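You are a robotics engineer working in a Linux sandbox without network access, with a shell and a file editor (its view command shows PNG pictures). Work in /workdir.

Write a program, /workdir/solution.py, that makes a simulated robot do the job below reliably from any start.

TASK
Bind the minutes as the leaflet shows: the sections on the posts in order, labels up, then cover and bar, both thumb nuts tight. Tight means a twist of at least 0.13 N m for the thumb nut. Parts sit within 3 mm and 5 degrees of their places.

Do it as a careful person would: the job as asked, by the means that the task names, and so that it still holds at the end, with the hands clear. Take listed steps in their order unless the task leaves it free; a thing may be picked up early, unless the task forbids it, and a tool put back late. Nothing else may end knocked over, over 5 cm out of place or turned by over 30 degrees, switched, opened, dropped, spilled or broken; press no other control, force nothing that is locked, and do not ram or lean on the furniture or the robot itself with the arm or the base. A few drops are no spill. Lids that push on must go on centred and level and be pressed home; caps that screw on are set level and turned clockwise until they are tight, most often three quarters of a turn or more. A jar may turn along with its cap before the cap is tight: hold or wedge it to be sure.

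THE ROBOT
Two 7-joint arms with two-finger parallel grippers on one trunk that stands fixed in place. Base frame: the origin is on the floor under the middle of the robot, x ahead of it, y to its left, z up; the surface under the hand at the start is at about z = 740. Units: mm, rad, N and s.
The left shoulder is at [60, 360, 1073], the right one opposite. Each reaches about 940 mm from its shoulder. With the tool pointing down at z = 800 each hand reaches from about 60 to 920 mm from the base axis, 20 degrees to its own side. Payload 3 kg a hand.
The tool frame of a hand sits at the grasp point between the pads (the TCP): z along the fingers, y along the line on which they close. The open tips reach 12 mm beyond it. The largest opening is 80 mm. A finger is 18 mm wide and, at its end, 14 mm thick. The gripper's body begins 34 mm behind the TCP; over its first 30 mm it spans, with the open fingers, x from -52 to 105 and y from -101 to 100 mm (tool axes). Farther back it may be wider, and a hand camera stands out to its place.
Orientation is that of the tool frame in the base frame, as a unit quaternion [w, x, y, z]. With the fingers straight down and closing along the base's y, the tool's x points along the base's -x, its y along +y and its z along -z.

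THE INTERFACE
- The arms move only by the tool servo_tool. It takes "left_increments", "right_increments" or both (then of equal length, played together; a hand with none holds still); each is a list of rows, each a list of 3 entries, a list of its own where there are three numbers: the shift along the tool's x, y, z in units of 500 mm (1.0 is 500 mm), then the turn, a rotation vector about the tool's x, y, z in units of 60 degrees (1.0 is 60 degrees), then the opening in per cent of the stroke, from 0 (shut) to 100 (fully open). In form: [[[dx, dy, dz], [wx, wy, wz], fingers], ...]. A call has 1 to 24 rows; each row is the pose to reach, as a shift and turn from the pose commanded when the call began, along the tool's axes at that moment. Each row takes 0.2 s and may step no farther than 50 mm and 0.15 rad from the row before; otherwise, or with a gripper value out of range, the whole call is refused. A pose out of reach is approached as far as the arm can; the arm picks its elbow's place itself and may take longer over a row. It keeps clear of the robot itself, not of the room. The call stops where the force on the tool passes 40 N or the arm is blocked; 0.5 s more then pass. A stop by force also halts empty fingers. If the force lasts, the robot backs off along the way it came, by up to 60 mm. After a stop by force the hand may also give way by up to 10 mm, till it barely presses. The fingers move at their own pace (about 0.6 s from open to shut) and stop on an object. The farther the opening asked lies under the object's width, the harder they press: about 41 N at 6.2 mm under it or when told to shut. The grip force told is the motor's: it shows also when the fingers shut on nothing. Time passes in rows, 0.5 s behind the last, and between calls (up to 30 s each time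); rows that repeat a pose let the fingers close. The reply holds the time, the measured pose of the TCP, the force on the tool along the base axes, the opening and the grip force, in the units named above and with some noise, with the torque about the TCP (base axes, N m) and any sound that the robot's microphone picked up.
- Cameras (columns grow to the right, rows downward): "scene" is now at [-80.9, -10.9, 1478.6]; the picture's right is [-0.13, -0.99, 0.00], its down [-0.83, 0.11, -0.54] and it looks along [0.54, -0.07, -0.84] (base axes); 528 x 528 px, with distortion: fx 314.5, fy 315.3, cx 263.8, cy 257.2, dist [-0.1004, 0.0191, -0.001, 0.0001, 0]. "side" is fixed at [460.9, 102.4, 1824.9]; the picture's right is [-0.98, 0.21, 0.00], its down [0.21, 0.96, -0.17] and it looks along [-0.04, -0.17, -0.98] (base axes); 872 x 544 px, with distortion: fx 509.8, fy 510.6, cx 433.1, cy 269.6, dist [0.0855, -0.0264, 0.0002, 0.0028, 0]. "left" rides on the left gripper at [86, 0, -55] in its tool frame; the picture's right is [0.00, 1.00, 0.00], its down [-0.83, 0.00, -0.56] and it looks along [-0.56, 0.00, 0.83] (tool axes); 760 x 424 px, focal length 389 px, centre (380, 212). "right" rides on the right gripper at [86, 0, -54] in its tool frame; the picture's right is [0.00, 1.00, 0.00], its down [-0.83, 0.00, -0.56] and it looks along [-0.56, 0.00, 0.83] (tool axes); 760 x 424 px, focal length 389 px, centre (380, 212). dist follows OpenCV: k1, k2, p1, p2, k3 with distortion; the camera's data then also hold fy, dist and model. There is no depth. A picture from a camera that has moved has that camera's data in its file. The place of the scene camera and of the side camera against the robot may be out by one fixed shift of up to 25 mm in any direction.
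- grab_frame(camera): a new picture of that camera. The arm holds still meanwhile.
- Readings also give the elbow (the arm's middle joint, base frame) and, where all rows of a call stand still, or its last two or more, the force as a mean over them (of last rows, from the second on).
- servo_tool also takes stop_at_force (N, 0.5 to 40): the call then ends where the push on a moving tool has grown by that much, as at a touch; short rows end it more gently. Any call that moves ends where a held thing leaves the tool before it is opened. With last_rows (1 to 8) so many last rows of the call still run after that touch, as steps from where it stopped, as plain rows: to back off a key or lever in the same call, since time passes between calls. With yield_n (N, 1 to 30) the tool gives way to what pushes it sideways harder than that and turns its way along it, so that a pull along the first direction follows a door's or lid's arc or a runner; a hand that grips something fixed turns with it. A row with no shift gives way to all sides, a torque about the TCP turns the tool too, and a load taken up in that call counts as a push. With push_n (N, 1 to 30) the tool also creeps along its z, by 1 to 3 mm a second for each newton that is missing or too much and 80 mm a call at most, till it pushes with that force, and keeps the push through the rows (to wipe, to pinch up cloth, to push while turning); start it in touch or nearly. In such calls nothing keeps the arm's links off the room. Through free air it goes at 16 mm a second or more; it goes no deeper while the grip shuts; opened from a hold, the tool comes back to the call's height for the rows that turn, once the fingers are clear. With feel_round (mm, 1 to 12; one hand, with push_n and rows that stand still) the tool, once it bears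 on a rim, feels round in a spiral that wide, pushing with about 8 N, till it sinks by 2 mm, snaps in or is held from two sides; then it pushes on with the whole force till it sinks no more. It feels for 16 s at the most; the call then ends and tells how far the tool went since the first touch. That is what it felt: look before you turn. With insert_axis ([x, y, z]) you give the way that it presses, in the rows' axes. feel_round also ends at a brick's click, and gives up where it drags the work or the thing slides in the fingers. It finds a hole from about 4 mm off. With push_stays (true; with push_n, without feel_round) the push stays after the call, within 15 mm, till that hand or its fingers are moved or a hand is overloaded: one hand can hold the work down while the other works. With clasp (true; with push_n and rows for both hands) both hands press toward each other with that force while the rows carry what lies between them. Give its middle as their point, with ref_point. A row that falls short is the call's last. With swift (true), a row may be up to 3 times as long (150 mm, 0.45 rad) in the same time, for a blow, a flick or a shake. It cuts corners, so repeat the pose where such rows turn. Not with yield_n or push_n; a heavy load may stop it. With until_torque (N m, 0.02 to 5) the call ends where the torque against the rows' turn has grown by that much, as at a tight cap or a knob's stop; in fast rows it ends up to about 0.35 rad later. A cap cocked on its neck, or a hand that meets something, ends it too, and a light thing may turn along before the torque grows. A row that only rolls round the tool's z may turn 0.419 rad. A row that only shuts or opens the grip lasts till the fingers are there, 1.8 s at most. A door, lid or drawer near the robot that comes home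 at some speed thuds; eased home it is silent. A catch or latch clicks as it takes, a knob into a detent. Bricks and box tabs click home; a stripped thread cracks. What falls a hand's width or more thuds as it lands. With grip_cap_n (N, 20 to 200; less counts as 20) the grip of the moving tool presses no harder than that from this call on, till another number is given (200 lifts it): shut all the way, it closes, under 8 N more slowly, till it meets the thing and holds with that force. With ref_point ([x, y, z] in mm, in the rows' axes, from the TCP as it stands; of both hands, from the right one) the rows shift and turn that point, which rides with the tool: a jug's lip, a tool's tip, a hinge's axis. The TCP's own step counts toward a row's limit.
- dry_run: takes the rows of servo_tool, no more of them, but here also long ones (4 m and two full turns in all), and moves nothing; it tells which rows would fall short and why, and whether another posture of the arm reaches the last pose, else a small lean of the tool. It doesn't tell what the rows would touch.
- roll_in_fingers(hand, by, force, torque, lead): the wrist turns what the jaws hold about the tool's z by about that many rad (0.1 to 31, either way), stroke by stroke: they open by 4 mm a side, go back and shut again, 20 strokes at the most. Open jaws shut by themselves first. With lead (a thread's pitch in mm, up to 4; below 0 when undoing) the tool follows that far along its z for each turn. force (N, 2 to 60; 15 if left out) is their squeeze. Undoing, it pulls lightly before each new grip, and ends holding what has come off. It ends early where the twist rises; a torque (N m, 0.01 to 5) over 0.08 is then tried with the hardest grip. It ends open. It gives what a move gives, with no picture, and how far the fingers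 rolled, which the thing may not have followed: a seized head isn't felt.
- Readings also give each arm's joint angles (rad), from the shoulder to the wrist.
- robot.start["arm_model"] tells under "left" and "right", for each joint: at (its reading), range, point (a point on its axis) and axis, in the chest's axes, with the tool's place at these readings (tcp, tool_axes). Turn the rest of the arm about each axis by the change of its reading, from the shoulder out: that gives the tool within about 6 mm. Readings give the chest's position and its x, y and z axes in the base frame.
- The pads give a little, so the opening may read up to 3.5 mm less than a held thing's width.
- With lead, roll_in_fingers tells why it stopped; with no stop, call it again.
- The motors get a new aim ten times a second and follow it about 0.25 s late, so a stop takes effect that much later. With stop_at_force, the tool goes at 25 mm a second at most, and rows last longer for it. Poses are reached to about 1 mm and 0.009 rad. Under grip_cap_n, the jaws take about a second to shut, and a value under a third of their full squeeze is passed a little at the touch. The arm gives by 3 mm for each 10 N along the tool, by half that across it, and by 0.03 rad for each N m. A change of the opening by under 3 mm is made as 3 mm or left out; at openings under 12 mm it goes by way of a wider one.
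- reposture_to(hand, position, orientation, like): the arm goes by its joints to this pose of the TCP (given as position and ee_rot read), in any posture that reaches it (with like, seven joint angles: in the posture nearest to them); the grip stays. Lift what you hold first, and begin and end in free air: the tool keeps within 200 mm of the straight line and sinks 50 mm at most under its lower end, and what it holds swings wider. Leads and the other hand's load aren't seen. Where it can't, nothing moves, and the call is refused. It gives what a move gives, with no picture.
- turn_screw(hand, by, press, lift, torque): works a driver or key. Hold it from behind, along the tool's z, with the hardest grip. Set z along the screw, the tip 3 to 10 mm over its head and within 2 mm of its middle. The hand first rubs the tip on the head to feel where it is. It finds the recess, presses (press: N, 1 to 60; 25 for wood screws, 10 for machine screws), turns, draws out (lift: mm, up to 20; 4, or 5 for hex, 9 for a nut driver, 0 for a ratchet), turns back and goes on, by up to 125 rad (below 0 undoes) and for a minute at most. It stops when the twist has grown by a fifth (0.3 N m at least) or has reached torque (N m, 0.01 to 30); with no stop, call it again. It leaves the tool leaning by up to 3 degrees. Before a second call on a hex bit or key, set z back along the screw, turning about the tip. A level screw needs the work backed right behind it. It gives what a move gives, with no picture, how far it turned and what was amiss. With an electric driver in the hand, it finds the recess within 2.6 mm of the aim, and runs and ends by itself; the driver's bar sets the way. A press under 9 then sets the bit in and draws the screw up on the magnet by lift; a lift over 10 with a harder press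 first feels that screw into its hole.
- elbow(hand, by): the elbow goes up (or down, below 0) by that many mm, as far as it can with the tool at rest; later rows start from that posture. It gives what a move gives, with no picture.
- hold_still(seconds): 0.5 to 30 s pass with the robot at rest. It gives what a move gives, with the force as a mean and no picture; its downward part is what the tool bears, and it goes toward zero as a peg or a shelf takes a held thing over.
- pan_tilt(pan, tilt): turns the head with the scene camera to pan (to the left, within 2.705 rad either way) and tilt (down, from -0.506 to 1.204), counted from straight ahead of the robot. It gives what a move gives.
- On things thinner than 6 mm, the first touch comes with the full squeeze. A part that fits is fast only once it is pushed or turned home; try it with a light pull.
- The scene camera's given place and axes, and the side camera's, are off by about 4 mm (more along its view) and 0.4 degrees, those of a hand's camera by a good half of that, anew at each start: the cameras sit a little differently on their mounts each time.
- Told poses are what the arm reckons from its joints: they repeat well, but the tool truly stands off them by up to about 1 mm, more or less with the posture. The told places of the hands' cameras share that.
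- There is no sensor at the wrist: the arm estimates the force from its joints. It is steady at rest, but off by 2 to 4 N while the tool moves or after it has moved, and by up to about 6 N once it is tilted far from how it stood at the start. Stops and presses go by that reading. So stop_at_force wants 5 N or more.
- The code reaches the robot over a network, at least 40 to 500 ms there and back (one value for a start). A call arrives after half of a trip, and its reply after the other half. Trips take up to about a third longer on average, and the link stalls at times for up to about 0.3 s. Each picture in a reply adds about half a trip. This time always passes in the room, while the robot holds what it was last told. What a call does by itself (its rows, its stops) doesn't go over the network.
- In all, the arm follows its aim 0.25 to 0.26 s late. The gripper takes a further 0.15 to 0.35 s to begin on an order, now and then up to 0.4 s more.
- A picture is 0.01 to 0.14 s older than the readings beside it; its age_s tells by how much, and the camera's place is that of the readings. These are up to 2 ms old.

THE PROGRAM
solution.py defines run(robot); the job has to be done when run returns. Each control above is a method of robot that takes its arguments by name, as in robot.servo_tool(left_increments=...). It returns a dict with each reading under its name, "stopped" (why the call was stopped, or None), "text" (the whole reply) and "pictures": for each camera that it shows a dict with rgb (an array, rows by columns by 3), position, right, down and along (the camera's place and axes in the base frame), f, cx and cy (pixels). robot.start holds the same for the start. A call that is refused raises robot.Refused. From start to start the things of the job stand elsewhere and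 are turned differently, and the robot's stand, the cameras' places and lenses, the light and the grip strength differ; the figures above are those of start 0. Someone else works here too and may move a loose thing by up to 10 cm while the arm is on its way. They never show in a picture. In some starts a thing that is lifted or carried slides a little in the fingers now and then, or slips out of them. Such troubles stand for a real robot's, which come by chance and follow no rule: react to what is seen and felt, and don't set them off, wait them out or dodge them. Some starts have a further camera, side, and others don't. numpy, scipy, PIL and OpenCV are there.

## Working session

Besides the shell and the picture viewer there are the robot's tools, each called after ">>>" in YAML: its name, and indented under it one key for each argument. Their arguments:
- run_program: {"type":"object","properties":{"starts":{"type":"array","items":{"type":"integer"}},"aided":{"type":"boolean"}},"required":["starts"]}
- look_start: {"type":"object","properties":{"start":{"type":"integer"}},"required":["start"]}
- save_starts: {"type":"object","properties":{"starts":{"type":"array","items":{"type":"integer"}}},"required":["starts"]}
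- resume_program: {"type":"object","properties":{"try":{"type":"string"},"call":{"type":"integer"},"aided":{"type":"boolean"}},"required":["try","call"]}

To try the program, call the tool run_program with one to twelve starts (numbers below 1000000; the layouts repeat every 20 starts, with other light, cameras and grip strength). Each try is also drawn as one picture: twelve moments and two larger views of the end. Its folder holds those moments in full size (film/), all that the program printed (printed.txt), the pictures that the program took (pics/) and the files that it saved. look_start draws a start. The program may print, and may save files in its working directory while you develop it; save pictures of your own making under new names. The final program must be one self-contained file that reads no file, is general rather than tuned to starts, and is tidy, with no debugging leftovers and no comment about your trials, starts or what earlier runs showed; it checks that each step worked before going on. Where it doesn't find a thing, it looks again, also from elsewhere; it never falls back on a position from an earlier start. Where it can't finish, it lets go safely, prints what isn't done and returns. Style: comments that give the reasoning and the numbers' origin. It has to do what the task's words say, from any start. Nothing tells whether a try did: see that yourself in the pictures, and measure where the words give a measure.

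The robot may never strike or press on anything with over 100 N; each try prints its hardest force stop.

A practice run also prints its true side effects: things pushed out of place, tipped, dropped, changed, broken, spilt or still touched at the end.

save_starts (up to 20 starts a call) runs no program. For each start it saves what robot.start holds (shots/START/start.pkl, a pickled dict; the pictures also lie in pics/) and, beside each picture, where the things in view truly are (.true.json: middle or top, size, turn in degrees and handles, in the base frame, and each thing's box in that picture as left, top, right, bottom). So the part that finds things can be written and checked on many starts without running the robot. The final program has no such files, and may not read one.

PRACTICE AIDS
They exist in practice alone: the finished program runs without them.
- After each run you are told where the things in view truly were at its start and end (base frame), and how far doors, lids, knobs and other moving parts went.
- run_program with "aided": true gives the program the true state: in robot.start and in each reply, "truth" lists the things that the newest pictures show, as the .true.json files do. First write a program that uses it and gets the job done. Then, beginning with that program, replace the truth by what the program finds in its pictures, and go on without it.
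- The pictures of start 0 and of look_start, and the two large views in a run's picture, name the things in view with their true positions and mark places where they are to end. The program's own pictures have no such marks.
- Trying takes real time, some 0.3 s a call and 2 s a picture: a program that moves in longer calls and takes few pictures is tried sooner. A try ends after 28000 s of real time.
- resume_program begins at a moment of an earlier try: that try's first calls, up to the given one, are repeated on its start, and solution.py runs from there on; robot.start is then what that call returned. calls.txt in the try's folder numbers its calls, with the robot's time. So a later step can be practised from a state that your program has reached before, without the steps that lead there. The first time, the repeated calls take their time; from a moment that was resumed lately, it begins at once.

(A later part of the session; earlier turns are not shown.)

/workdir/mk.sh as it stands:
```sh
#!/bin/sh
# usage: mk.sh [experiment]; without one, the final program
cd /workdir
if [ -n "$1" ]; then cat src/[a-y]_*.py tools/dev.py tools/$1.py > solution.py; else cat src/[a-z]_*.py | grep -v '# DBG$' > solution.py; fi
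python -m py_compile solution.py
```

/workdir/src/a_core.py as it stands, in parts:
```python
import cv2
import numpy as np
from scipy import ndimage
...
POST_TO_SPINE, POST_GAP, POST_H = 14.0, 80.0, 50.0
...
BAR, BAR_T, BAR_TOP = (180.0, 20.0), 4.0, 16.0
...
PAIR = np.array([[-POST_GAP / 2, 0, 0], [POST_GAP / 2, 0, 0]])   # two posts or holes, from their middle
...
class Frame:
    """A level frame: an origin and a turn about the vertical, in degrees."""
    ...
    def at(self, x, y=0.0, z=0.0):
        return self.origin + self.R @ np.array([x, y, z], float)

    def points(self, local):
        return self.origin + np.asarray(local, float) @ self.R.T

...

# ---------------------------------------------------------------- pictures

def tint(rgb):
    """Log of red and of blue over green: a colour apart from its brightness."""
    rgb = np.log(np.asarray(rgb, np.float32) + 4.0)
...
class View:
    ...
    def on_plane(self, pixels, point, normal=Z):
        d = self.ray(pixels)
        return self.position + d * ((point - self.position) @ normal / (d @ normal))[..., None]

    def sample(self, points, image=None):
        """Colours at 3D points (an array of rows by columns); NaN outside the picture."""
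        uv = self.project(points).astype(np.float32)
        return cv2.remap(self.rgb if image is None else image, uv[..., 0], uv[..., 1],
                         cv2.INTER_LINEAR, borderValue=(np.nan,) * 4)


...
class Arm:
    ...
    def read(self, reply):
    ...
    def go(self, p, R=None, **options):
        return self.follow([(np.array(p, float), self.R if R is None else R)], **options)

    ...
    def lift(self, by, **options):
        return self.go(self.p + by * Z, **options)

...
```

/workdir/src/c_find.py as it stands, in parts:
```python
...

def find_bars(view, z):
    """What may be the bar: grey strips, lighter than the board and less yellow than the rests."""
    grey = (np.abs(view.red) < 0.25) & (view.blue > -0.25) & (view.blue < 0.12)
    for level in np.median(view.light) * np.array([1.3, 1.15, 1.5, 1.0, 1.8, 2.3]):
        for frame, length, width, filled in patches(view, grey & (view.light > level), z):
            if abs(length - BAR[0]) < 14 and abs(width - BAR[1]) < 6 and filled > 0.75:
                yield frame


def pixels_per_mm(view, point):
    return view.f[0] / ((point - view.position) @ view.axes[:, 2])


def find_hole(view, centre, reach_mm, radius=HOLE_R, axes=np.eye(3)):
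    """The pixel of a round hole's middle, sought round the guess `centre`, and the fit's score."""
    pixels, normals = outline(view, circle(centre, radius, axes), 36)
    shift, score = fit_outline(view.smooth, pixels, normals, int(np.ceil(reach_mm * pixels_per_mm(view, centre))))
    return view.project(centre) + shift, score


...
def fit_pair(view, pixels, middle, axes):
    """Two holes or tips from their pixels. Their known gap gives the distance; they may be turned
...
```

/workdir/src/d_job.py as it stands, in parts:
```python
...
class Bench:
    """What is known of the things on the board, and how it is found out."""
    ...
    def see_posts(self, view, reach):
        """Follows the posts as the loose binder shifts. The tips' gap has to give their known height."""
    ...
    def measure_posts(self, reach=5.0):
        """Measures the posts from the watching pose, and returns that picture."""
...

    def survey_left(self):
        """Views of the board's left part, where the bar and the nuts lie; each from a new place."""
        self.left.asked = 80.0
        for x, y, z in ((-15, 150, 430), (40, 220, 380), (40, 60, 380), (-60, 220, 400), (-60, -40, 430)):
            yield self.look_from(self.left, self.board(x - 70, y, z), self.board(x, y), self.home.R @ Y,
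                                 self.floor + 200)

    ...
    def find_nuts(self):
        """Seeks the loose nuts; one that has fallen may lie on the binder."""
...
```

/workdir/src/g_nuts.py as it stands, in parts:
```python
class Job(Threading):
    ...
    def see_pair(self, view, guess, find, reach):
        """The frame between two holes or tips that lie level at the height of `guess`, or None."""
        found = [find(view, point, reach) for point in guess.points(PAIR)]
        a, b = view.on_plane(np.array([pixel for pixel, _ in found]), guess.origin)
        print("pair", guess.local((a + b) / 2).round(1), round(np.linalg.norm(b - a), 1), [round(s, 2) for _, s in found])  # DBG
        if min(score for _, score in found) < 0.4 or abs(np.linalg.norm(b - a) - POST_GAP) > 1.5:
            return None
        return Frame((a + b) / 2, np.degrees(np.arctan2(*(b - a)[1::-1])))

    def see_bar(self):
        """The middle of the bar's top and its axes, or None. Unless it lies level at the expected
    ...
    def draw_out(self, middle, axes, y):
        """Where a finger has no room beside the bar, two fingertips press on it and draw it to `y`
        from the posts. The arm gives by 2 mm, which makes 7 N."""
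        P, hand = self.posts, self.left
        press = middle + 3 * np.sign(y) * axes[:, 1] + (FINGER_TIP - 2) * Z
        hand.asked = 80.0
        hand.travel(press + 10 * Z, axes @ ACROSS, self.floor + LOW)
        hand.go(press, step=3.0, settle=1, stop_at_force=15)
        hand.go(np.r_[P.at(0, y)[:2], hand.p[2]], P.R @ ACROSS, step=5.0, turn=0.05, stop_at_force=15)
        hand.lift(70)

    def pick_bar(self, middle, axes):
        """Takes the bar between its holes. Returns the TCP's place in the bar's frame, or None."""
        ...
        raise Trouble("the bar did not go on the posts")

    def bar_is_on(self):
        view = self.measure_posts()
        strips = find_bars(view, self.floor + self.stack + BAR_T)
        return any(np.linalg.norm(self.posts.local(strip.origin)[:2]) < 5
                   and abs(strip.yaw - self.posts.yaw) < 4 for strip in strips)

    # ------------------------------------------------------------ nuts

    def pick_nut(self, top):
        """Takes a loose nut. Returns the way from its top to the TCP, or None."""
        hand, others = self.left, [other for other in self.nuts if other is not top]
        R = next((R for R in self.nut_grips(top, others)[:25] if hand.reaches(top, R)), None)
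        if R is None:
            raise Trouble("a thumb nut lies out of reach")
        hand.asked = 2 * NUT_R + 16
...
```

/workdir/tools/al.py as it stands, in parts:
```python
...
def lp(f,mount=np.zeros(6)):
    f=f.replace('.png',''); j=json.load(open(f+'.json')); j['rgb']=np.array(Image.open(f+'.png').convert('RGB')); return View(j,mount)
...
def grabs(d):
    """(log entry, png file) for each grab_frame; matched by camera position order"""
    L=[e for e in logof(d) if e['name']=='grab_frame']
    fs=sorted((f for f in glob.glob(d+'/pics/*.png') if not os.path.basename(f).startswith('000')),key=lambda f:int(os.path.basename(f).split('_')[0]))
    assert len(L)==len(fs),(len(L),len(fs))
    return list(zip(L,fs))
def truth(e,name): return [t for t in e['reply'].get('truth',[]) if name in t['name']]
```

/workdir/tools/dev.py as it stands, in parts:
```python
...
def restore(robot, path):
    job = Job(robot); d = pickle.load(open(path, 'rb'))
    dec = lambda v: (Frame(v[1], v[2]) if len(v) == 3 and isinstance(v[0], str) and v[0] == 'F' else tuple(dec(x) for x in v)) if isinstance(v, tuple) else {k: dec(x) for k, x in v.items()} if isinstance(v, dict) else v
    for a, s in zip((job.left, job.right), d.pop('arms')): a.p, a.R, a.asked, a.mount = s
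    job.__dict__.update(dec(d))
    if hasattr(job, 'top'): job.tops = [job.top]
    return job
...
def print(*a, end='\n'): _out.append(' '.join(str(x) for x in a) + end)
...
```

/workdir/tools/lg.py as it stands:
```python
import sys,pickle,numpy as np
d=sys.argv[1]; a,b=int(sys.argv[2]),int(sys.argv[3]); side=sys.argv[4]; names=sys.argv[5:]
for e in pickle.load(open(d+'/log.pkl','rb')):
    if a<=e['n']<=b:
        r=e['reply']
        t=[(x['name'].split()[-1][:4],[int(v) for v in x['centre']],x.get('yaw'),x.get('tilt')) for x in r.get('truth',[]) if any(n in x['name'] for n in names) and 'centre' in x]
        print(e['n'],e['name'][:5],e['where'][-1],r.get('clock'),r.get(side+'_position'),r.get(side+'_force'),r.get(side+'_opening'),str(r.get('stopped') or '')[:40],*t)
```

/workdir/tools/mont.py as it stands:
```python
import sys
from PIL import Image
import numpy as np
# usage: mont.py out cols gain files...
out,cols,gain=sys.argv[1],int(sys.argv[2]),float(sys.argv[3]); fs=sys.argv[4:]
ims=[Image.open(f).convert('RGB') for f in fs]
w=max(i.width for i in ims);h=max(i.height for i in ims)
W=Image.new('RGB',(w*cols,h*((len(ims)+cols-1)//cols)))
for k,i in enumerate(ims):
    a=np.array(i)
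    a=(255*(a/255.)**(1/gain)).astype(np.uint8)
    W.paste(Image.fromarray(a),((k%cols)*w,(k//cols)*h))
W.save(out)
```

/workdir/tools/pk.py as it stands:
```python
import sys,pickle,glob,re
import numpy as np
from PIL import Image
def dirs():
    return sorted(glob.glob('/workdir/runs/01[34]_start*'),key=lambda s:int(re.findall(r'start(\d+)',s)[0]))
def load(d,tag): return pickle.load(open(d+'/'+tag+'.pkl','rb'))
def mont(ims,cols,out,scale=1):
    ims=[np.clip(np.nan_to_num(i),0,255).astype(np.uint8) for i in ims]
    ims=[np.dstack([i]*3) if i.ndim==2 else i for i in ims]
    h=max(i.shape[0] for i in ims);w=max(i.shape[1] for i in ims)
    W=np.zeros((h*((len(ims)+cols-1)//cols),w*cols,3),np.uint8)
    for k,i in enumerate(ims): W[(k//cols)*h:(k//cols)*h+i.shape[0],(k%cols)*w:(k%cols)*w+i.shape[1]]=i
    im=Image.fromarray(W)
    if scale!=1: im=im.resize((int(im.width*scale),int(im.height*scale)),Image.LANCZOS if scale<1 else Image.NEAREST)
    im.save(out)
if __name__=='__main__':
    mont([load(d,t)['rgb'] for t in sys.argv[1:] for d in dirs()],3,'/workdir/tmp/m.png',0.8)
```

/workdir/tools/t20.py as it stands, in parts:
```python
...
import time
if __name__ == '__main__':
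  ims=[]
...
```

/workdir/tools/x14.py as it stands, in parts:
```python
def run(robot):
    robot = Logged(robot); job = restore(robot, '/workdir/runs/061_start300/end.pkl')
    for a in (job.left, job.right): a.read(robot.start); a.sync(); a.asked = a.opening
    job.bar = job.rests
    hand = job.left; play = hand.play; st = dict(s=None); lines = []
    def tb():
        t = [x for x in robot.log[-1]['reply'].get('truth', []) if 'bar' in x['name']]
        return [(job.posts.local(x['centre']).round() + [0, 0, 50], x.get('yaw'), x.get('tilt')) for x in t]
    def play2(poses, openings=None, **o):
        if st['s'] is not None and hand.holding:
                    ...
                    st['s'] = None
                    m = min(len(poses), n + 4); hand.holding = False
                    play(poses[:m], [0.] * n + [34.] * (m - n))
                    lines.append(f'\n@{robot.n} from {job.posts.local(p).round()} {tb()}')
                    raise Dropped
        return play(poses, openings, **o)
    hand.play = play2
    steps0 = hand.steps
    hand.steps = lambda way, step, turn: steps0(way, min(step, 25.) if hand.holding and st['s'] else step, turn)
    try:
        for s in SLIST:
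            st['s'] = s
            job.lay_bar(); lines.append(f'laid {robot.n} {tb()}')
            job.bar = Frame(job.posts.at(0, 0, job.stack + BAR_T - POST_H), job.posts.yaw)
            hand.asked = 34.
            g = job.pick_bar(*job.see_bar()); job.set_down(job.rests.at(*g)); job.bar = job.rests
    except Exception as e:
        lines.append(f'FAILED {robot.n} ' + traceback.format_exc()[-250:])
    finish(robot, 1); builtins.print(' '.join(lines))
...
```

```bash
cd /workdir && grep -v '^posts\|^pair' runs/065_start300/out.txt | cut -c1-130; ls runs/065_start300/pics/*.png | tail -6
```

```text
bar grip [0.  0.  4.5] 18.51004103305263
DROPPED
strip [418.68 109.83 764.5 ] -0.06082916259765625 [0.78 0.74]
level 3.837939302772611
bar grip [0.  0.  8.7] 10.710041033052676
sunk [-0.42  0.1  -4.59] [0.1 2.4 0.2]
bar grip [0.   0.   8.71] 25.835294857065755
!! 36 play2 stopped in row 4 (left hand): the force on the tool changed by as much as was asked; the c []
bar grip [0.  0.  4.5] 18.51004103305263
DROPPED
strip [417.98  82.11 764.5 ] -0.5274734497070312 [0.74 0.74]
level 3.6613282378426675
bar grip [24.  -0.   8.7] -10.298691276926414
!! 64 play2 stopped in row 5 (left hand): the force on the tool changed by as much as was asked; the c []
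strip [419.47  89.67 764.5 ] -0.7320480346679688 [0.77 0.74]
level 4.128516935429161
bar grip [-24.   -0.    8.7] -4.342250352077258
strip [420.86 103.05 764.5 ] -0.5795974731445312 [0.76 0.74]
level 4.126707944722398
bar grip [0.  0.  8.7] 9.184440486007425
sunk [ 0.22  0.28 -4.19] [0.2 2.2 0.5]
bar grip [0.   0.   8.71] 24.452533197207593
bar grip [0.  0.  4.5] 18.51004103305263
DROPPED
strip [419.08  76.92 764.5 ] -0.3744964599609375 [0.74 0.72]
level 3.9018404226764005
bar grip [24.   0.   8.7] -9.17471135529263
!! 130 play2 stopped in row 3 (left hand): the force on the tool changed by as much as was asked; the c []
strip [419.22  78.2  764.5 ] -0.4707794189453125 [0.72 0.73]
level 3.5604784787785775
bar grip [-24.   -0.    8.7] -9.27482665732778
!! 141 play2 stopped in row 5 (left hand): the force on the tool changed by as much as was asked; the c []
strip [419.39  78.99 764.5 ] -0.8955764770507812 [0.74 0.73]
level 4.385250274954842
bar grip [-24.    0.    8.7] -9.353949430104434
!! 154 play2 stopped in row 7 (left hand): the force on the tool changed by as much as was asked; the c []
strip [421.82 104.64 764.5 ] 3.610978364944458 [0.78 0.75]
level 4.2110848948880175
bar grip [0.  0.  8.7] 9.678910507315287
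sunk [-0.18 -0.1  -4.79] [ 0.1  4.  -0.4]
bar grip [0.   0.   8.71] 26.023673744276685
!! 180 play2 stopped in row 4 (left hand): the force on the tool changed by as much as was asked; the c []
bar grip [0.  0.  4.5] 18.51004103305263
DROPPED
strip [418.4   69.67 764.5 ] -4.60650634765625 [0.73 0.74]
level 3.7256962355932046
sloped [[-37.5  48.4 -47.5]
 [ 29.8  29.6 -33.5]] 71.2
strip [348.28 104.96 764.5 ] -4.652679443359375 [0.79 0.76]
level 4.081311844724496
bar grip [-24.   -0.    8.7] 9.984439402009027
!! 219 play2 stopped in row 5 (left hand): the held thing left the tool; the commanded pose is now the  []
DROPPED
strip [345.49 104.21 764.5 ] -4.617256164550781 [0.78 0.76]
level 3.736616642892727
bar grip [-24.    0.    8.7] 10.700000000000045
sunk [-0.    0.37 -4.29] [-0.1 -0.2  0.2]
bar grip [0.   0.   8.71] 26.39519682715641
bar grip [0.  0.  4.5] 18.51004103305263
DROPPED
strip [196.34 350.69 764.5 ] -89.90121964365244 [0.12 0.12]
strip [196.08  -6.39 764.5 ] -89.90169957280159 [0.17 0.1 ]
strip [202.33 344.67 788.5 ] -89.90121959149837 [0.13 0.12]
strip [202.08   9.76 788.5 ] -89.9015132933855 [0.15 0.11]
strip [202.04 175.58 788.5 ] -89.97893258929253 [0.18 0.22]
strip [200.67 177.99 788.5 ] -89.97883322276175 [0.11 0.11]
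runs/065_start300/pics/512_left.png
runs/065_start300/pics/514_left.png
runs/065_start300/pics/516_left.png
runs/065_start300/pics/518_left.png
runs/065_start300/pics/520_left.png
runs/065_start300/pics/522_left.png
```

```bash
cd /workdir && for n in 62 128 139 152; do python tools/lg.py runs/065_start300 $n $((n+3)) left bar; done; cd runs/065_start300/pics && python ../../../tools/mont.py /workdir/tmp/m.png 2 1.4 512_left.png 514_left.png 516_left.png 518_left.png 520_left.png 522_left.png
```

```text
62 servo play2 421.8 [420.2, 81.6, 772.4] [0.6, -0.2, 0.6] 80.1  ('bar', [421, 80, 751], -91.0, 0)
63 servo play2 423.4 [420.7, 82.0, 765.0] [-0.8, 1.7, 8.1] 80.1  ('bar', [421, 80, 751], -91.0, 0)
64 servo play2 424.9 [422.3, 93.1, 765.3] [0.1, 2.0, 3.7] 80.1 stopped in row 5 (left hand): the force  ('bar', [422, 88, 751], -91.0, 0)
65 servo play2 425.8 [421.8, 93.5, 832.0] [-0.5, 0.0, -0.6] 80.1  ('bar', [422, 88, 751], -91.0, 0)
128 servo play2 535.3 [421.5, 76.4, 773.3] [-0.4, 0.1, 0.4] 80.1  ('bar', [422, 74, 751], -90.0, 0)
129 servo play2 536.8 [421.4, 76.7, 765.2] [-1.1, 1.8, 5.2] 79.7  ('bar', [422, 74, 751], -90.0, 0)
130 servo play2 537.9 [421.4, 78.3, 765.3] [-0.8, -1.5, 1.7] 80.1 stopped in row 3 (left hand): the force  ('bar', [422, 76, 751], -91.0, 0)
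131 servo play2 538.9 [421.1, 79.0, 832.6] [-0.5, 0.7, -1.1] 80.1  ('bar', [422, 76, 751], -91.0, 0)
139 grab_ look_close None None None None  ('bar', [422, 76, 751], -91.0, 0)
140 servo play2 557.7 [422.1, 77.7, 770.2] [-0.3, -0.8, -0.3] 80.1  ('bar', [422, 76, 751], -91.0, 0)
141 servo play2 559.3 [423.3, 77.6, 765.2] [-0.7, 0.4, 0.8] 80.1 stopped in row 5 (left hand): the force  ('bar', [422, 76, 751], -91.0, 0)
142 servo play2 561.3 [423.9, 110.8, 765.6] [0.0, -0.1, 0.5] 80.1  ('bar', [422, 76, 751], -91.0, 0)
152 servo play2 581.1 [421.4, 78.8, 772.3] [0.1, 0.3, -1.2] 79.7  ('bar', [422, 76, 751], -91.0, 0)
153 servo play2 582.7 [422.1, 78.8, 765.3] [-2.2, 1.8, 7.8] 79.6  ('bar', [422, 76, 751], -91.0, 0)
154 servo play2 584.9 [423.5, 107.7, 765.2] [-0.1, 0.6, 3.0] 79.7 stopped in row 7 (left hand): the force  ('bar', [425, 103, 751], -86.0, 0)
155 servo play2 585.9 [423.7, 108.5, 831.9] [0.4, -0.3, -0.1] 79.7  ('bar', [425, 103, 751], -86.0, 0)
```

View /workdir/tmp/m.png

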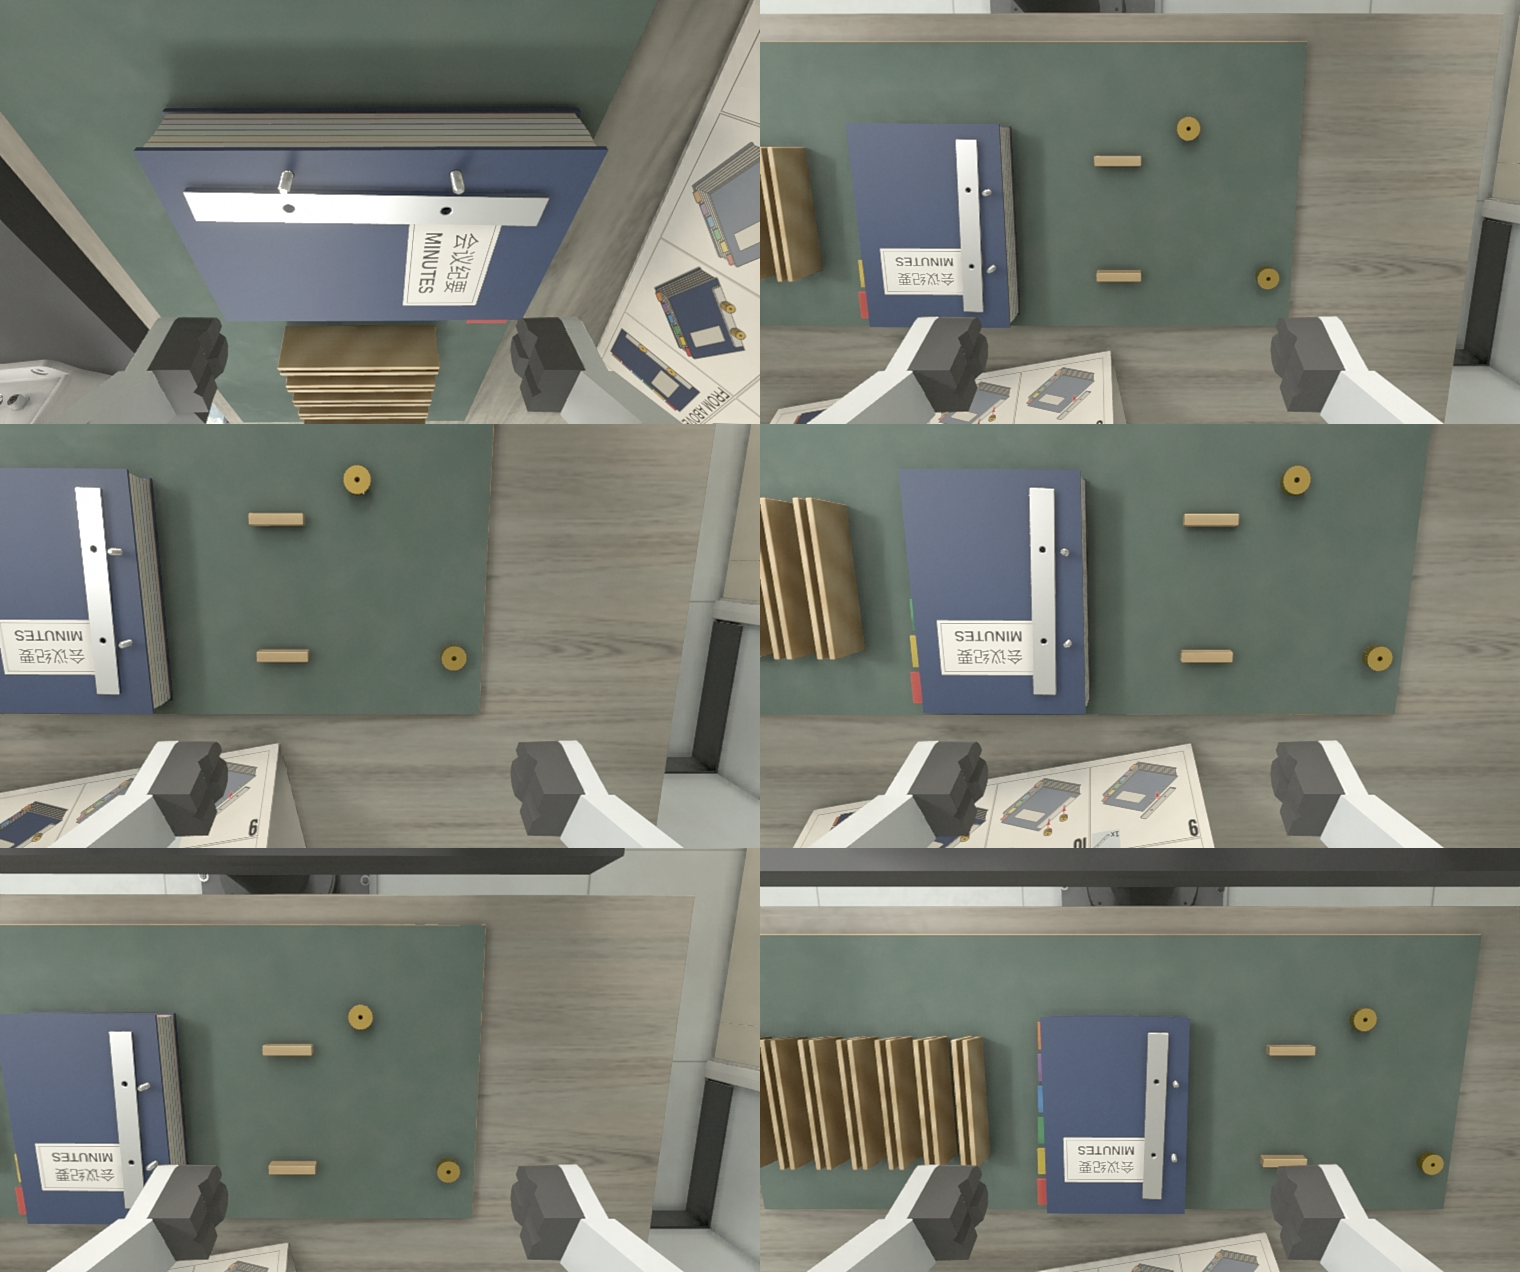

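```bash
cd /workdir && cat tools/al.py; ls runs | wc -l; ls runs/*/log.pkl | wc -l; head -c 600 runs/065_start300/pics/514_left.json
```

```text
import sys,glob; sys.path.insert(0,'/workdir/tools')
from pk import *
for _f in sorted(glob.glob('/workdir/src/[a-y]_*.py')): exec(compile(open(_f).read(),_f,'exec'))
np.set_printoptions(precision=2,suppress=True,linewidth=200)
import json
from PIL import Image
def lp(f,mount=np.zeros(6)):
    f=f.replace('.png',''); j=json.load(open(f+'.json')); j['rgb']=np.array(Image.open(f+'.png').convert('RGB')); return View(j,mount)
def overlay(v,uv,pts,half=(20,25),k=6):
    u,w=np.round(uv).astype(int)
    im=cv2.resize(np.pad(v.rgb,((80,80),(80,80),(0,0)))[w+80-half[1]:w+80+half[1],u+80-half[0]:u+80+half[0]],None,fx=k,fy=k,interpolation=cv2.INTER_NEAREST)
    for q in pts: cv2.circle(im,tuple(np.round((q-[u-half[0],w-half[1]]+.5)*k).astype(int).tolist()),1,(0,255,255),-1)
    return im
def tipline(v,top,uv):
    body=np.vstack([circle(top,POST_TOP_R),circle(top-POST_CHAMFER*Z,POST_R),circle(top-8*Z,POST_R)])
    return outline(v,body,40)[0]+uv-v.project(top)
import pickle,os
def logof(d): return pickle.load(open(d+'/log.pkl','rb'))
def grabs(d):
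    """(log entry, png file) for each grab_frame; matched by camera position order"""
    L=[e for e in logof(d) if e['name']=='grab_frame']
    fs=sorted((f for f in glob.glob(d+'/pics/*.png') if not os.path.basename(f).startswith('000')),key=lambda f:int(os.path.basename(f).split('_')[0]))
    assert len(L)==len(fs),(len(L),len(fs))
    return list(zip(L,fs))
def truth(e,name): return [t for t in e['reply'].get('truth',[]) if name in t['name']]
123
74
{"position": [337.6, 180.4, 1176.5], "right": [0.0012, 1.0, -0.0011], "down": [0.9862, -0.001, 0.1656], "along": [0.1656, -0.0013, -0.9862], "f": 388.8, "cx": 380.0, "cy": 212.0, "age_s": 0.013}
```

```bash
cd /workdir && cp src/c_find.py tmp/c_find_old.py && python - <<'EOF'
p='src/c_find.py'; s=open(p).read()
a=s.index('def find_bars(view, z):'); b=s.index('def pixels_per_mm')
s=s[:a]+'''def metal_masks(view):
    """Masks of what is grey like the bar: lighter than the board and less yellow than the rests."""
    grey = (np.abs(view.red) < 0.25) & (view.blue > -0.25) & (view.blue < 0.12)
    levels = np.median(view.light) * np.array([1.3, 1.15, 1.5, 1.0, 1.8, 2.3])
    return ((grey & (view.light > level)).astype(np.uint8) for level in levels)


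def shows_strip(view, mask, frame):
    """Whether the mask covers a bar at this frame and ends at a long side; a label may touch the other."""
    grid = frame.points([[[x, y, 0] for x in range(-76, 77, 4)] for y in (-7, 7, -14, 14)])
    shares = np.mean(view.sample(grid, mask.astype(np.float32)) > 0.5, 1)
    return shares[:2].mean() > 0.8 and shares[2:].min() < 0.4


def find_bars(view, z):
    """What may be the bar, laid on the level plane z: two small holes in a grey strip, a post gap apart."""
    for mask in metal_masks(view):
        contours, tree = cv2.findContours(mask, cv2.RETR_CCOMP, cv2.CHAIN_APPROX_NONE)
        inner = [c[:, 0] for k, c in enumerate(contours) if tree[0, k, 3] >= 0 and 8 < len(c) < 40]
        holes = [view.on_plane(c.mean(0), z * Z) for c in inner]
        for a, b in combinations(sorted(holes, key=lambda hole: hole[0]), 2):
            if abs(np.linalg.norm(b - a) - POST_GAP) < 6:
                frame = between(a, b)
                if shows_strip(view, mask, frame):
                    yield frame


'''+s[b:]
open(p,'w').write(s)
p='src/a_core.py'; s=open(p).read()
s=s.replace('import cv2\n','from itertools import combinations\n\nimport cv2\n',1)
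s=s.replace('''

# ---------------------------------------------------------------- pictures
''','''

def between(a, b):
    """The frame halfway between two points, with its x toward the second."""
    return Frame((a + b) / 2, np.degrees(np.arctan2(b[1] - a[1], b[0] - a[0])))


# ---------------------------------------------------------------- pictures
''')
open(p,'w').write(s)
p='src/g_nuts.py'; s=open(p).read()
s=s.replace("        return Frame((a + b) / 2, np.degrees(np.arctan2(*(b - a)[1::-1])))\n","        return between(a, b)\n")
a=s.index('        strips = find_bars(view'); b=s.index('    # ------------------------------------------------------------ nuts')
s=s[:a]+'''        top = Frame(self.posts.at(0, 0, self.stack + BAR_T - POST_H), self.posts.yaw)
        return any(shows_strip(view, mask, top) for mask in metal_masks(view))

'''+s[b:]
s=s.replace("hand.go(press, step=3.0, settle=1, stop_at_force=15)","hand.go(press, step=3.0, settle=1, stop_at_force=25)").replace("step=5.0, turn=0.05, stop_at_force=15)\n        hand.lift(70)","step=5.0, turn=0.05, stop_at_force=25)\n        hand.lift(70)")
open(p,'w').write(s)
EOF
cat > tools/t23.py <<'EOF'
import sys; sys.path.insert(0,'/workdir/tools')
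from al import *
import time
from multiprocessing import Pool
def one(d):
    out=[]
    try: G=grabs(d)
    except Exception as e: return out
    for e,f in G:
        if 'survey_left' not in e['where']: continue
        v=lp(f); t0=time.time(); res=None; n=0
        for z in (765,789):
            for s in find_bars(v,z):
                n+=1
                px,sc=zip(*(find_hole(v,h,4.0) for h in s.points(PAIR)))
                if min(sc)>.55: res=(fit_pair(v,np.array(px),s.origin,s.R)[0].round(),round(s.yaw,1),round(min(sc),2)); break
            if res: break
        tr=[t['centre'] for t in truth(e,'bar')]
        out.append((f.replace('/workdir/runs/',''),n,res,tr,round(time.time()-t0,2)))
    return out
if __name__=='__main__':
    with Pool(6) as P:
        R=sum(P.map(one,sorted(os.path.dirname(x) for x in glob.glob('/workdir/runs/*/log.pkl'))),[])
    print(len(R), 'missed', sum(r[2] is None for r in R), 'max time', max(r[4] for r in R))
    for r in R:
        if r[2] is None or r[1]>1 or (r[3] and np.linalg.norm(r[2][0]-r[3][0]-[0,0,2])>7): print(*r)
    print('scores', np.percentile([r[2][2] for r in R if r[2]],[0,5,50]))
EOF
python tools/t23.py
```

```text
85 missed 1 max time 0.24
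024_start4/pics/020_left.png 2 (array([519., 159., 764.]), 0.1, 0.74) [[518.0, 160.0, 763.0]] 0.06
026_start7/pics/025_left.png 2 (array([619., 158., 765.]), 0.3, 0.74) [[618.0, 160.0, 763.0]] 0.14
026_start8/pics/025_left.png 3 (array([619., 213., 767.]), 0.4, 0.74) [[618.0, 210.0, 763.0]] 0.24
028_start5/pics/027_left.png 1 (array([567., 262., 772.]), 0.2, 0.74) [[568.0, 260.0, 763.0]] 0.12
028_start7/pics/025_left.png 2 (array([619., 158., 765.]), -0.0, 0.77) [[618.0, 160.0, 763.0]] 0.14
031_start101/pics/023_left.png 1 (array([569., 259., 758.]), 0.2, 0.73) [[568.0, 260.0, 763.0]] 0.12
031_start101/pics/025_left.png 1 (array([570., 259., 757.]), 0.2, 0.72) [[568.0, 260.0, 763.0]] 0.18
031_start103/pics/024_left.png 2 (array([421., 210., 761.]), 0.2, 0.72) [[418.0, 210.0, 763.0]] 0.15
031_start103/pics/026_left.png 2 (array([421., 210., 761.]), 0.1, 0.73) [[418.0, 210.0, 763.0]] 0.15
031_start107/pics/024_left.png 1 (array([619., 159., 758.]), 0.1, 0.75) [[618.0, 160.0, 763.0]] 0.03
061_start318/pics/025_left.png 2 (array([467., 309., 762.]), -0.2, 0.71) [] 0.03
061_start318/pics/028_left.png 2 (array([467., 309., 762.]), -0.3, 0.71) [] 0.04
061_start318/pics/261_left.png 10 None [] 0.19
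scores [0.66 0.68 0.74]
```

```bash
cd /workdir && cat > tools/t24.py <<'EOF'
import sys,re; sys.path.insert(0,'/workdir/tools')
from al import *
import builtins
for d in sorted(os.path.dirname(x) for x in glob.glob('/workdir/runs/*/end.pkl')):
    if not os.path.exists(d+'/out.txt'): continue
    m=re.search(r'STEP the bar (\d+)',open(d+'/out.txt').read())
    if not m: continue
    n=int(m.group(1)); S=pickle.load(open(d+'/end.pkl','rb'))
    G=grabs(d); f=[f for e,f in G if e['n']<=n][-1]
    v=lp(f,S['arms'][0][3]); B=Bench.__new__(Bench); B.posts=Frame(*S['posts'][1:])
    print=lambda *a,**k:None
    ok=B.see_posts(v,8.0); print=builtins.print
    res=[]
    for dz in (0,6):
        top=Frame(B.posts.at(0,0,-10+dz),B.posts.yaw)
        grid = top.points([[[x, y, 0] for x in range(-76, 77, 4)] for y in (-7, 7, -14, 14)])
        res.append(sum(shows_strip(v,m,top) for m in metal_masks(v)))
        if dz==0: sh=[np.mean(v.sample(grid,m.astype(np.float32))>.5,1).round(1) for m in metal_masks(v)][0]
    print(d[-12:],ok,res,sh)
EOF
python tools/t24.py
```

```text
posts [0.  0.4 0.8] 0.01 [0.69, 0.53]
/028_start13 True [np.int64(4), np.int64(1)] [1. 1. 0. 0.]
posts [-0.   0.1  0.1] -0.01 [0.68, 0.59]
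s/028_start5 True [np.int64(5), np.int64(5)] [1. 1. 0. 0.]
posts [-0.   0.2  0.1] 0.08 [0.69, 0.59]
061_start305 True [np.int64(5), np.int64(0)] [1. 1. 0. 0.]
posts [-0.2  1.1 -0.1] 1.48 [0.63, 0.53]
061_start310 True [np.int64(5), np.int64(0)] [1. 1. 0. 0.]
posts [-0.3  0.6 -1. ] 0.45 [0.66, 0.48]
061_start311 True [np.int64(5), np.int64(5)] [1. 1. 0. 0.]
posts [0.  0.8 1. ] -0.24 [0.74, 0.58]
061_start315 True [np.int64(6), np.int64(0)] [1. 1. 0. 0.]
posts [ 0.4 -1.3 -2.2] -2.66 [0.63, 0.55]
061_start318 False [np.int64(5), np.int64(0)] [1. 1. 0. 0.]
```

```bash
cd /workdir && for d in runs/061_start3{05,10,11,15,18}; do echo $d; sed -n '/STEP the cover/,$p' $d/out.txt | grep -v '^!!.*is_tight\|^tight\|^saved\|^DONE' | cut -c1-110; done
```

```text
runs/061_start305
STEP the cover 217
pair [-0.  -0.1  0. ] 79.7 [0.63, 0.68]
pair [0.6 0.6 0. ] 79.6 [0.54, 0.72]
sunk [-0.1   0.19 -4.2 ] [0.5 0.4 2.8]
posts [ 0.2 -0.5  0.2] -0.16 [0.7, 0.6]
STEP the bar 232
nut [-0.93  0.51  0.  ] 0.62
nut grip 22.8 [-1.26 -0.    2.6 ] 20.7
tip [-0.53  0.73  0.  ] 0.56
!! 244 sink_on_posts stopped in row 9 (left hand): the force on the tool changed by as much as was asked; the 
sunk [-0.44  0.24 -4.6 ] [0.5 0.1 3.2]
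STEP the first thumb nut 299
nut [-0.55 -1.05  0.  ] 0.6
nut grip 22.8 [1.06 0.   2.6 ] 20.7
tip [-1.21  0.13  0.  ] 0.55
sunk [ 0.51  0.63 -4.6 ] [-0.5  3.3  2.7]
STEP the second thumb nut 366
runs/061_start310
STEP the cover 206
pair [-0.1  0.1  0. ] 80.2 [0.65, 0.75]
pair [0.7 1.3 0. ] 80.1 [0.52, 0.75]
sunk [-0.33 -0.11 -4.11] [ 1.8 -1.4 -0.7]
posts [ 0.4 -0.6  0.8] -0.19 [0.63, 0.54]
STEP the bar 221
nut [0.46 0.53 0.  ] 0.59
nut grip 23.2 [0.63 0.   2.7 ] 21.1
tip [-0.84  1.37  0.  ] 0.61
sunk [-0.19 -0.33 -4.41] [ 1.3 -1.  -0.7]
STEP the first thumb nut 288
nut [0.24 0.28 0.  ] 0.62
nut grip 23.2 [-0.32 -0.    2.2 ] 20.9
tip [-0.92  2.    0.  ] 0.61
sunk [-0.76 -0.22 -4.61] [ 1.   0.5 -1. ]
STEP the second thumb nut 355
runs/061_start311
STEP the cover 195
pair [-0.1 -0.2  0. ] 79.9 [0.55, 0.65]
pair [-0.4  0.7  0. ] 79.5 [0.58, 0.68]
sunk [ 0.11 -0.36 -4.28] [0.9 1.4 0.4]
posts [ 1.1 -1.  -2.3] -0.65 [0.65, 0.51]
posts [ 0.4 -0.4  0. ] 0.43 [0.65, 0.49]
STEP the bar 212
nut [-0.34  1.17  0.  ] 0.59
nut grip 23.1 [0.28 0.   3.1 ] 26.1
tip [-1.95 -0.75  0.  ] 0.56
sunk [ 1.03  0.97 -1.18] [1.2 2.8 6.9]
!! 225 sink_on_posts stopped in row 2 (left hand): it sank and bears again, or is held from two sides; the com
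felt [ 0.43  0.77 -4.68]  went since the first touch: [-0.8, 0.1, -3.3]
chest position: [-0.2, 0.2, 1073.0]
chest axes: [[1.0, 0.0, 0.0], [0.0, 1.0, 0.0], [0.0, 0.0, 1.0]]
head pan, tilt: [0.0, 0.951]
stopped in row 2 (left hand): it sank and bears again, or is held from two sides; the commanded pose is now th
STEP the first thumb nut 280
nut [-0.36  1.18  0.  ] 0.58
nut grip 22.8 [-0.68 -0.    2.6 ] 25.9
tip [-1.81 -0.99  0.  ] 0.56
!! 293 sink_on_posts stopped in row 9 (left hand): the force on the tool changed by as much as was asked; the 
sunk [ 0.46  0.55 -4.48] [-0.5  0.2  2.2]
STEP the second thumb nut 348
runs/061_start315
STEP the cover 207
pair [-0.2 -0.   0. ] 80.0 [0.65, 0.75]
pair [0.7 0.  0. ] 79.7 [0.51, 0.68]
sunk [ 0.31 -0.41 -5.18] [-0.1 -0.7  0.4]
posts [0.1 0.  0.9] 0.53 [0.73, 0.61]
STEP the bar 222
nut [ 0.03 -0.34  0.  ] 0.59
nut grip 22.7 [0.29 0.   3.3 ] 40.3
tip [-0.62  1.62  0.  ] 0.66
sunk [ 0.65 -0.86 -4.68] [ 0.4 -3.4  0.3]
STEP the first thumb nut 289
nut [0.33 0.11 0.  ] 0.6
nut grip 22.7 [0.45 0.   3.  ] 39.9
tip [-1.11  1.42  0.  ] 0.61
sunk [-0.21 -0.37 -4.68] [ 0.6 -0.8  1.6]
STEP the second thumb nut 356
runs/061_start318
STEP the cover 195
pair [0.4 0.1 0. ] 80.1 [0.63, 0.69]
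pair [ 0.6 -1.2  0. ] 79.9 [0.55, 0.71]
sunk [-0.36 -0.13 -4.19] [ 0.2 -0.2  0.4]
posts [-0.8  0.3  0.3] 1.19 [0.66, 0.54]
STEP the bar 210
nut [-78.17   4.15   0.  ] 0.7
posts [-1.3 -5.1 -5.3] -1.46 [0.65, 0.56]
posts [ 0.4  0.4 -0.8] 0.14 [0.61, 0.55]
nut [-0.56 -1.19  0.  ] 0.62
nut grip 23.1 [-1.39  0.    2.9 ] 22.1
tip [-0.13  0.08  0.  ] 0.58
!! 231 sink_on_posts stopped in row 9 (left hand): the force on the tool changed by as much as was asked; the 
sunk [-0.55 -0.47 -4.49] [0.5 2.6 1.7]
STEP the first thumb nut 286
nut [-0.12 -0.95  0.  ] 0.59
nut grip 22.9 [-1.19  0.    2.4 ] 22.0
tip [-0.43 -0.83  0.  ] 0.56
sunk [-0.42  0.1  -4.39] [ 0.6 -2.6  3.5]
STEP the second thumb nut 353
```

```bash
cd /workdir && python - <<'EOF'
import pickle,glob,re,numpy as np
np.set_printoptions(precision=1,suppress=True,linewidth=200)
E=[]
for d in sorted(glob.glob('runs/06[15]_*/')):
    L=pickle.load(open(d+'log.pkl','rb'))
    sunk=[np.array(m.split(),float) for m in re.findall(r'sunk \[([^\]]*)\]',open(d+'out.txt').read())]
    idx=[i for i,e in enumerate(L) if 'sink_on_posts' in e['where'] and 'sink_on_posts' not in L[i-1]['where']]
    for i,s in zip(idx,sunk):
        P=np.array([L[j]['reply']['left_position'] for j in (i-1,i,i+1)])[:,:2]
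        e=P-(P[2]-s[:2]); E.append(e); print(d[5:-1],e.ravel())
E=np.array(E); print('rms',np.sqrt((E**2).mean((0,2))),'diff',np.sqrt(((E[:,2]-E[:,1])**2).mean()))
EOF
```

```text
061_start305 [-0.1 -0.3 -0.2 -0.4 -0.1  0.2]
061_start305 [-0.4 -0.2 -0.7 -0.7 -0.4  0.2]
061_start305 [0.5 0.3 0.2 0.2 0.5 0.6]
061_start310 [ 0.1 -0.3 -0.4  0.2 -0.3 -0.1]
061_start310 [-0.6 -0.1 -0.4 -0.1 -0.2 -0.3]
061_start310 [-0.1  0.6 -0.2 -0.2 -0.8 -0.2]
061_start311 [-0.5  0.2 -0.1 -0.6  0.1 -0.4]
061_start311 [-0.1  0.6 -0.1  0.5  1.   1. ]
061_start311 [ 0.5 -0.5  0.6 -0.   0.5  0.6]
061_start315 [-0.1 -0.6  0.4 -0.4  0.3 -0.4]
061_start315 [ 0.5  0.2  0.4  0.3  0.6 -0.9]
061_start315 [-0.7 -0.5 -0.7 -0.3 -0.2 -0.4]
061_start318 [-1.  -0.7 -0.8 -0.5 -0.4 -0.1]
061_start318 [-0.9 -0.4 -0.3 -1.  -0.6 -0.5]
061_start318 [-0.6  0.1 -0.6  0.2 -0.4  0.1]
065_start300 [-0.5  0.  -0.1 -0.2 -0.4  0.1]
065_start300 [-0.1 -0.5  0.2  0.1  0.2  0.3]
065_start300 [ 0.1 -1.3  0.  -0.9 -0.2 -0.1]
065_start300 [-0.2 -0.4  0.  -0.1  0.   0.4]
rms [0.5 0.4 0.4] diff 0.4466247689174048
```

```bash
cd /workdir && sed -i 's/^SLIST = .*/SLIST = [185, 165, 145, 175, 195, 130, 95, 155]/' tools/x14.py && ./mk.sh x14 && echo BUILT
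```

```text
BUILT
```

>>> resume_program:
  try: "061_start300"
  call: 197
  aided: true

```text
start 300: the program ran to its end; ended at 581 s after 155 calls; force stops 0; side effects: none; picture: runs/066_start300/film.png
truly, at the start (base frame, mm): orange section middle [408.0, -268.0, 829.0], turned 41.0 degrees; purple section middle [408.0, -385.0, 829.0], turned 40.0 degrees; blue section middle [408.0, -190.0, 829.0], turned 40.0 degrees; green section middle [408.0, -307.0, 829.0], turned 39.0 degrees; yellow section middle [408.0, -229.0, 829.0], turned 38.0 degrees; red section middle [408.0, -346.0, 829.0], turned 38.0 degrees; binder cover middle [408.0, -424.0, 825.0], turned -52.0 degrees; clamp bar middle [418.0, 160.0, 763.0], turned -90.0 degrees; thumb nut middle [484.0, 328.0, 756.0], turned 1.0 degrees; thumb nut middle [319.0, 235.0, 756.0], turned 61.0 degrees; binder leaflet middle [715.0, -41.0, 873.0], turned -79.0 degrees; binding board middle [388.0, -50.0, 764.0], turned -90.0 degrees; binder back middle [423.0, -30.0, 774.0], turned -90.0 degrees; white lead middle [494.0, -640.0, 743.0]; white plug middle [585.0, -604.0, 747.0], turned -90.0 degrees
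truly, at the end (base frame, mm): orange section middle [422.0, -37.0, 755.0], turned -90.0 degrees; purple section middle [423.0, -37.0, 760.0], turned -90.0 degrees; blue section middle [423.0, -37.0, 765.0], turned -90.0 degrees; green section middle [423.0, -37.0, 770.0], turned -90.0 degrees; yellow section middle [423.0, -37.0, 775.0], turned -90.0 degrees; red section middle [423.0, -37.0, 780.0], turned -90.0 degrees; binder cover middle [423.0, -32.0, 784.0], turned -90.0 degrees; clamp bar middle [423.0, 30.0, 788.0], turned -90.0 degrees; thumb nut middle [484.0, 328.0, 756.0], turned 0.0 degrees; thumb nut middle [319.0, 235.0, 756.0], turned 61.0 degrees; binder back middle [423.0, -31.0, 774.0], turned -90.0 degrees; binding board middle [388.0, -50.0, 764.0], turned -90.0 degrees; binder leaflet middle [715.0, -41.0, 873.0], turned -79.0 degrees; white lead middle [494.0, -640.0, 743.0]; white plug middle [585.0, -604.0, 747.0], turned -90.0 degrees; white plug middle [585.0, -676.0, 747.0], turned -90.0 degrees



@9 from [-0. -0. 40.] [(array([  3., -16.,  40.]), 90.0, 180)] laid 43 [(array([ 0.,  0., 40.]), 90.0, 180)] 
@62 from [-1. 21. 40.] [(array([-3., 31.,  3.]), -92.0, 0)] laid 96 [(array([ 0.,  2., 40.]), -90.0, 0)] 
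@115 from [-2. 42. 40.] [(array([ 0., 43.,  2.]), -90.0, 0)] laid 151 [(array([ 0., -1., 40.]), -90.0, 0)] FAILED 155 ceback (most recent call last):
  File "solution.py", line 1662, in run
    g = job.pick_bar(*job.see_bar()); job.set_down(job.rests.at(*g)); job.bar = job.rests
TypeError: <run_path>.Job.pick_bar() argument after * must be an iterable, not NoneType
```

```bash
cd /workdir && python - <<'EOF'
p='tools/x14.py'; s=open(p).read()
s=s.replace("job.pick_bar(*job.see_bar())","job.pick_bar(job.bar.origin, job.bar.R)")
s=s.replace("job = restore(robot, '/workdir/runs/061_start300/end.pkl')","job = restore(robot, f'/workdir/runs/{RUN}/end.pkl'); job.nut_on = [False, False]")
s=s.replace("    job.bar = job.rests\n    hand","    job.bar = job.rests; job.measure_posts(); job.find_nuts()\n    hand")
s=s.replace("SLIST = [185, 165, 145, 175, 195, 130, 95, 155]","SLIST = [175, 155, 195, 100, 90, 168, 180, 160]\nRUN = '061_start315'")
s=s.replace("min(step, 25.) if hand.holding and st['s'] else step","min(step, st['v']) if hand.holding and st['s'] else step").replace("st['s'] = s\n","st['s'] = s; st['v'] = 12 + s % 23\n")
open(p,'w').write(s)
EOF
./mk.sh x14 && echo BUILT
```

```text
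BUILT
```

>>> resume_program:
  try: "061_start315"
  call: 207
  aided: true

```text
start 315: the program ran to its end; ended at 1066 s after 358 calls; force stops 2, the hardest at 40 N; side effects: none; picture: runs/067_start315/film.png
truly, at the start (base frame, mm): orange section middle [608.0, -168.0, 829.0], turned 44.0 degrees; purple section middle [608.0, -285.0, 829.0], turned 43.0 degrees; blue section middle [608.0, -90.0, 829.0], turned 42.0 degrees; green section middle [608.0, -207.0, 829.0], turned 42.0 degrees; yellow section middle [608.0, -129.0, 829.0], turned 41.0 degrees; red section middle [608.0, -246.0, 829.0], turned 40.0 degrees; binder cover middle [608.0, -324.0, 825.0], turned -55.0 degrees; clamp bar middle [618.0, 260.0, 763.0], turned -90.0 degrees; thumb nut middle [605.0, 342.0, 756.0], turned 69.0 degrees; thumb nut middle [525.0, 402.0, 756.0], turned 100.0 degrees; binder back middle [623.0, 70.0, 774.0], turned -90.0 degrees; binder leaflet middle [906.0, 130.0, 873.0], turned -89.0 degrees; binding board middle [588.0, 50.0, 764.0], turned -90.0 degrees; white lead middle [694.0, -540.0, 743.0]; white plug middle [785.0, -504.0, 747.0], turned -90.0 degrees
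truly, at the end (base frame, mm): orange section middle [623.0, 69.0, 755.0], turned -89.0 degrees; purple section middle [623.0, 69.0, 760.0], turned -89.0 degrees; blue section middle [624.0, 69.0, 765.0], turned -89.0 degrees; green section middle [624.0, 69.0, 770.0], turned -89.0 degrees; yellow section middle [623.0, 69.0, 775.0], turned -89.0 degrees; red section middle [623.0, 68.0, 780.0], turned -89.0 degrees; binder cover middle [623.0, 74.0, 784.0], turned -89.0 degrees; clamp bar middle [617.0, 261.0, 763.0], turned -89.0 degrees; thumb nut middle [605.0, 342.0, 756.0], turned 69.0 degrees; thumb nut middle [525.0, 402.0, 756.0], turned 100.0 degrees; binder back middle [623.0, 75.0, 774.0], turned -89.0 degrees; binding board middle [588.0, 50.0, 764.0], turned -90.0 degrees; binder leaflet middle [906.0, 130.0, 873.0], turned -89.0 degrees



@13 from [-0.  0. 40.] [(array([ 0., 33.,  2.]), 91.0, 180)] laid 58 [(array([ 1., -1., 39.]), 90.0, 180)] 
@75 from [ 0. 25. 40.] [(array([ 1., 27.,  4.]), -86.0, 8)] laid 132 [(array([ 0., -1., 39.]), -89.0, 0)] laid 155 [(array([ 0.,  0., 39.]), -89.0, 0)] 
@172 from [-2. 89. 40.] [(array([-3., 66.,  2.]), 80.0, 180)] laid 193 [(array([ 0.,  0., 39.]), 90.0, 180)] 
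@210 from [-2. 94. 40.] [(array([-2., 98., 14.]), 91.0, 180)] laid 231 [(array([ 0.,  0., 39.]), 90.0, 180)] 
@248 from [-0. 18. 40.] [(array([ 2., 60.,  2.]), 89.0, 180)] laid 279 [(array([ 0., -1., 39.]), 91.0, 180)] 
@296 from [-0.  0. 40.] [(array([ 0., -1., 39.]), 90.0, 180)] laid 300 [(array([ 0., -1., 39.]), 90.0, 180)] 
@317 from [-1. 31. 40.] [(array([ 0., 21.,  4.]), -89.0, 12)] laid 350 [(array([ 0.,  0., 39.]), -89.0, 0)]
```

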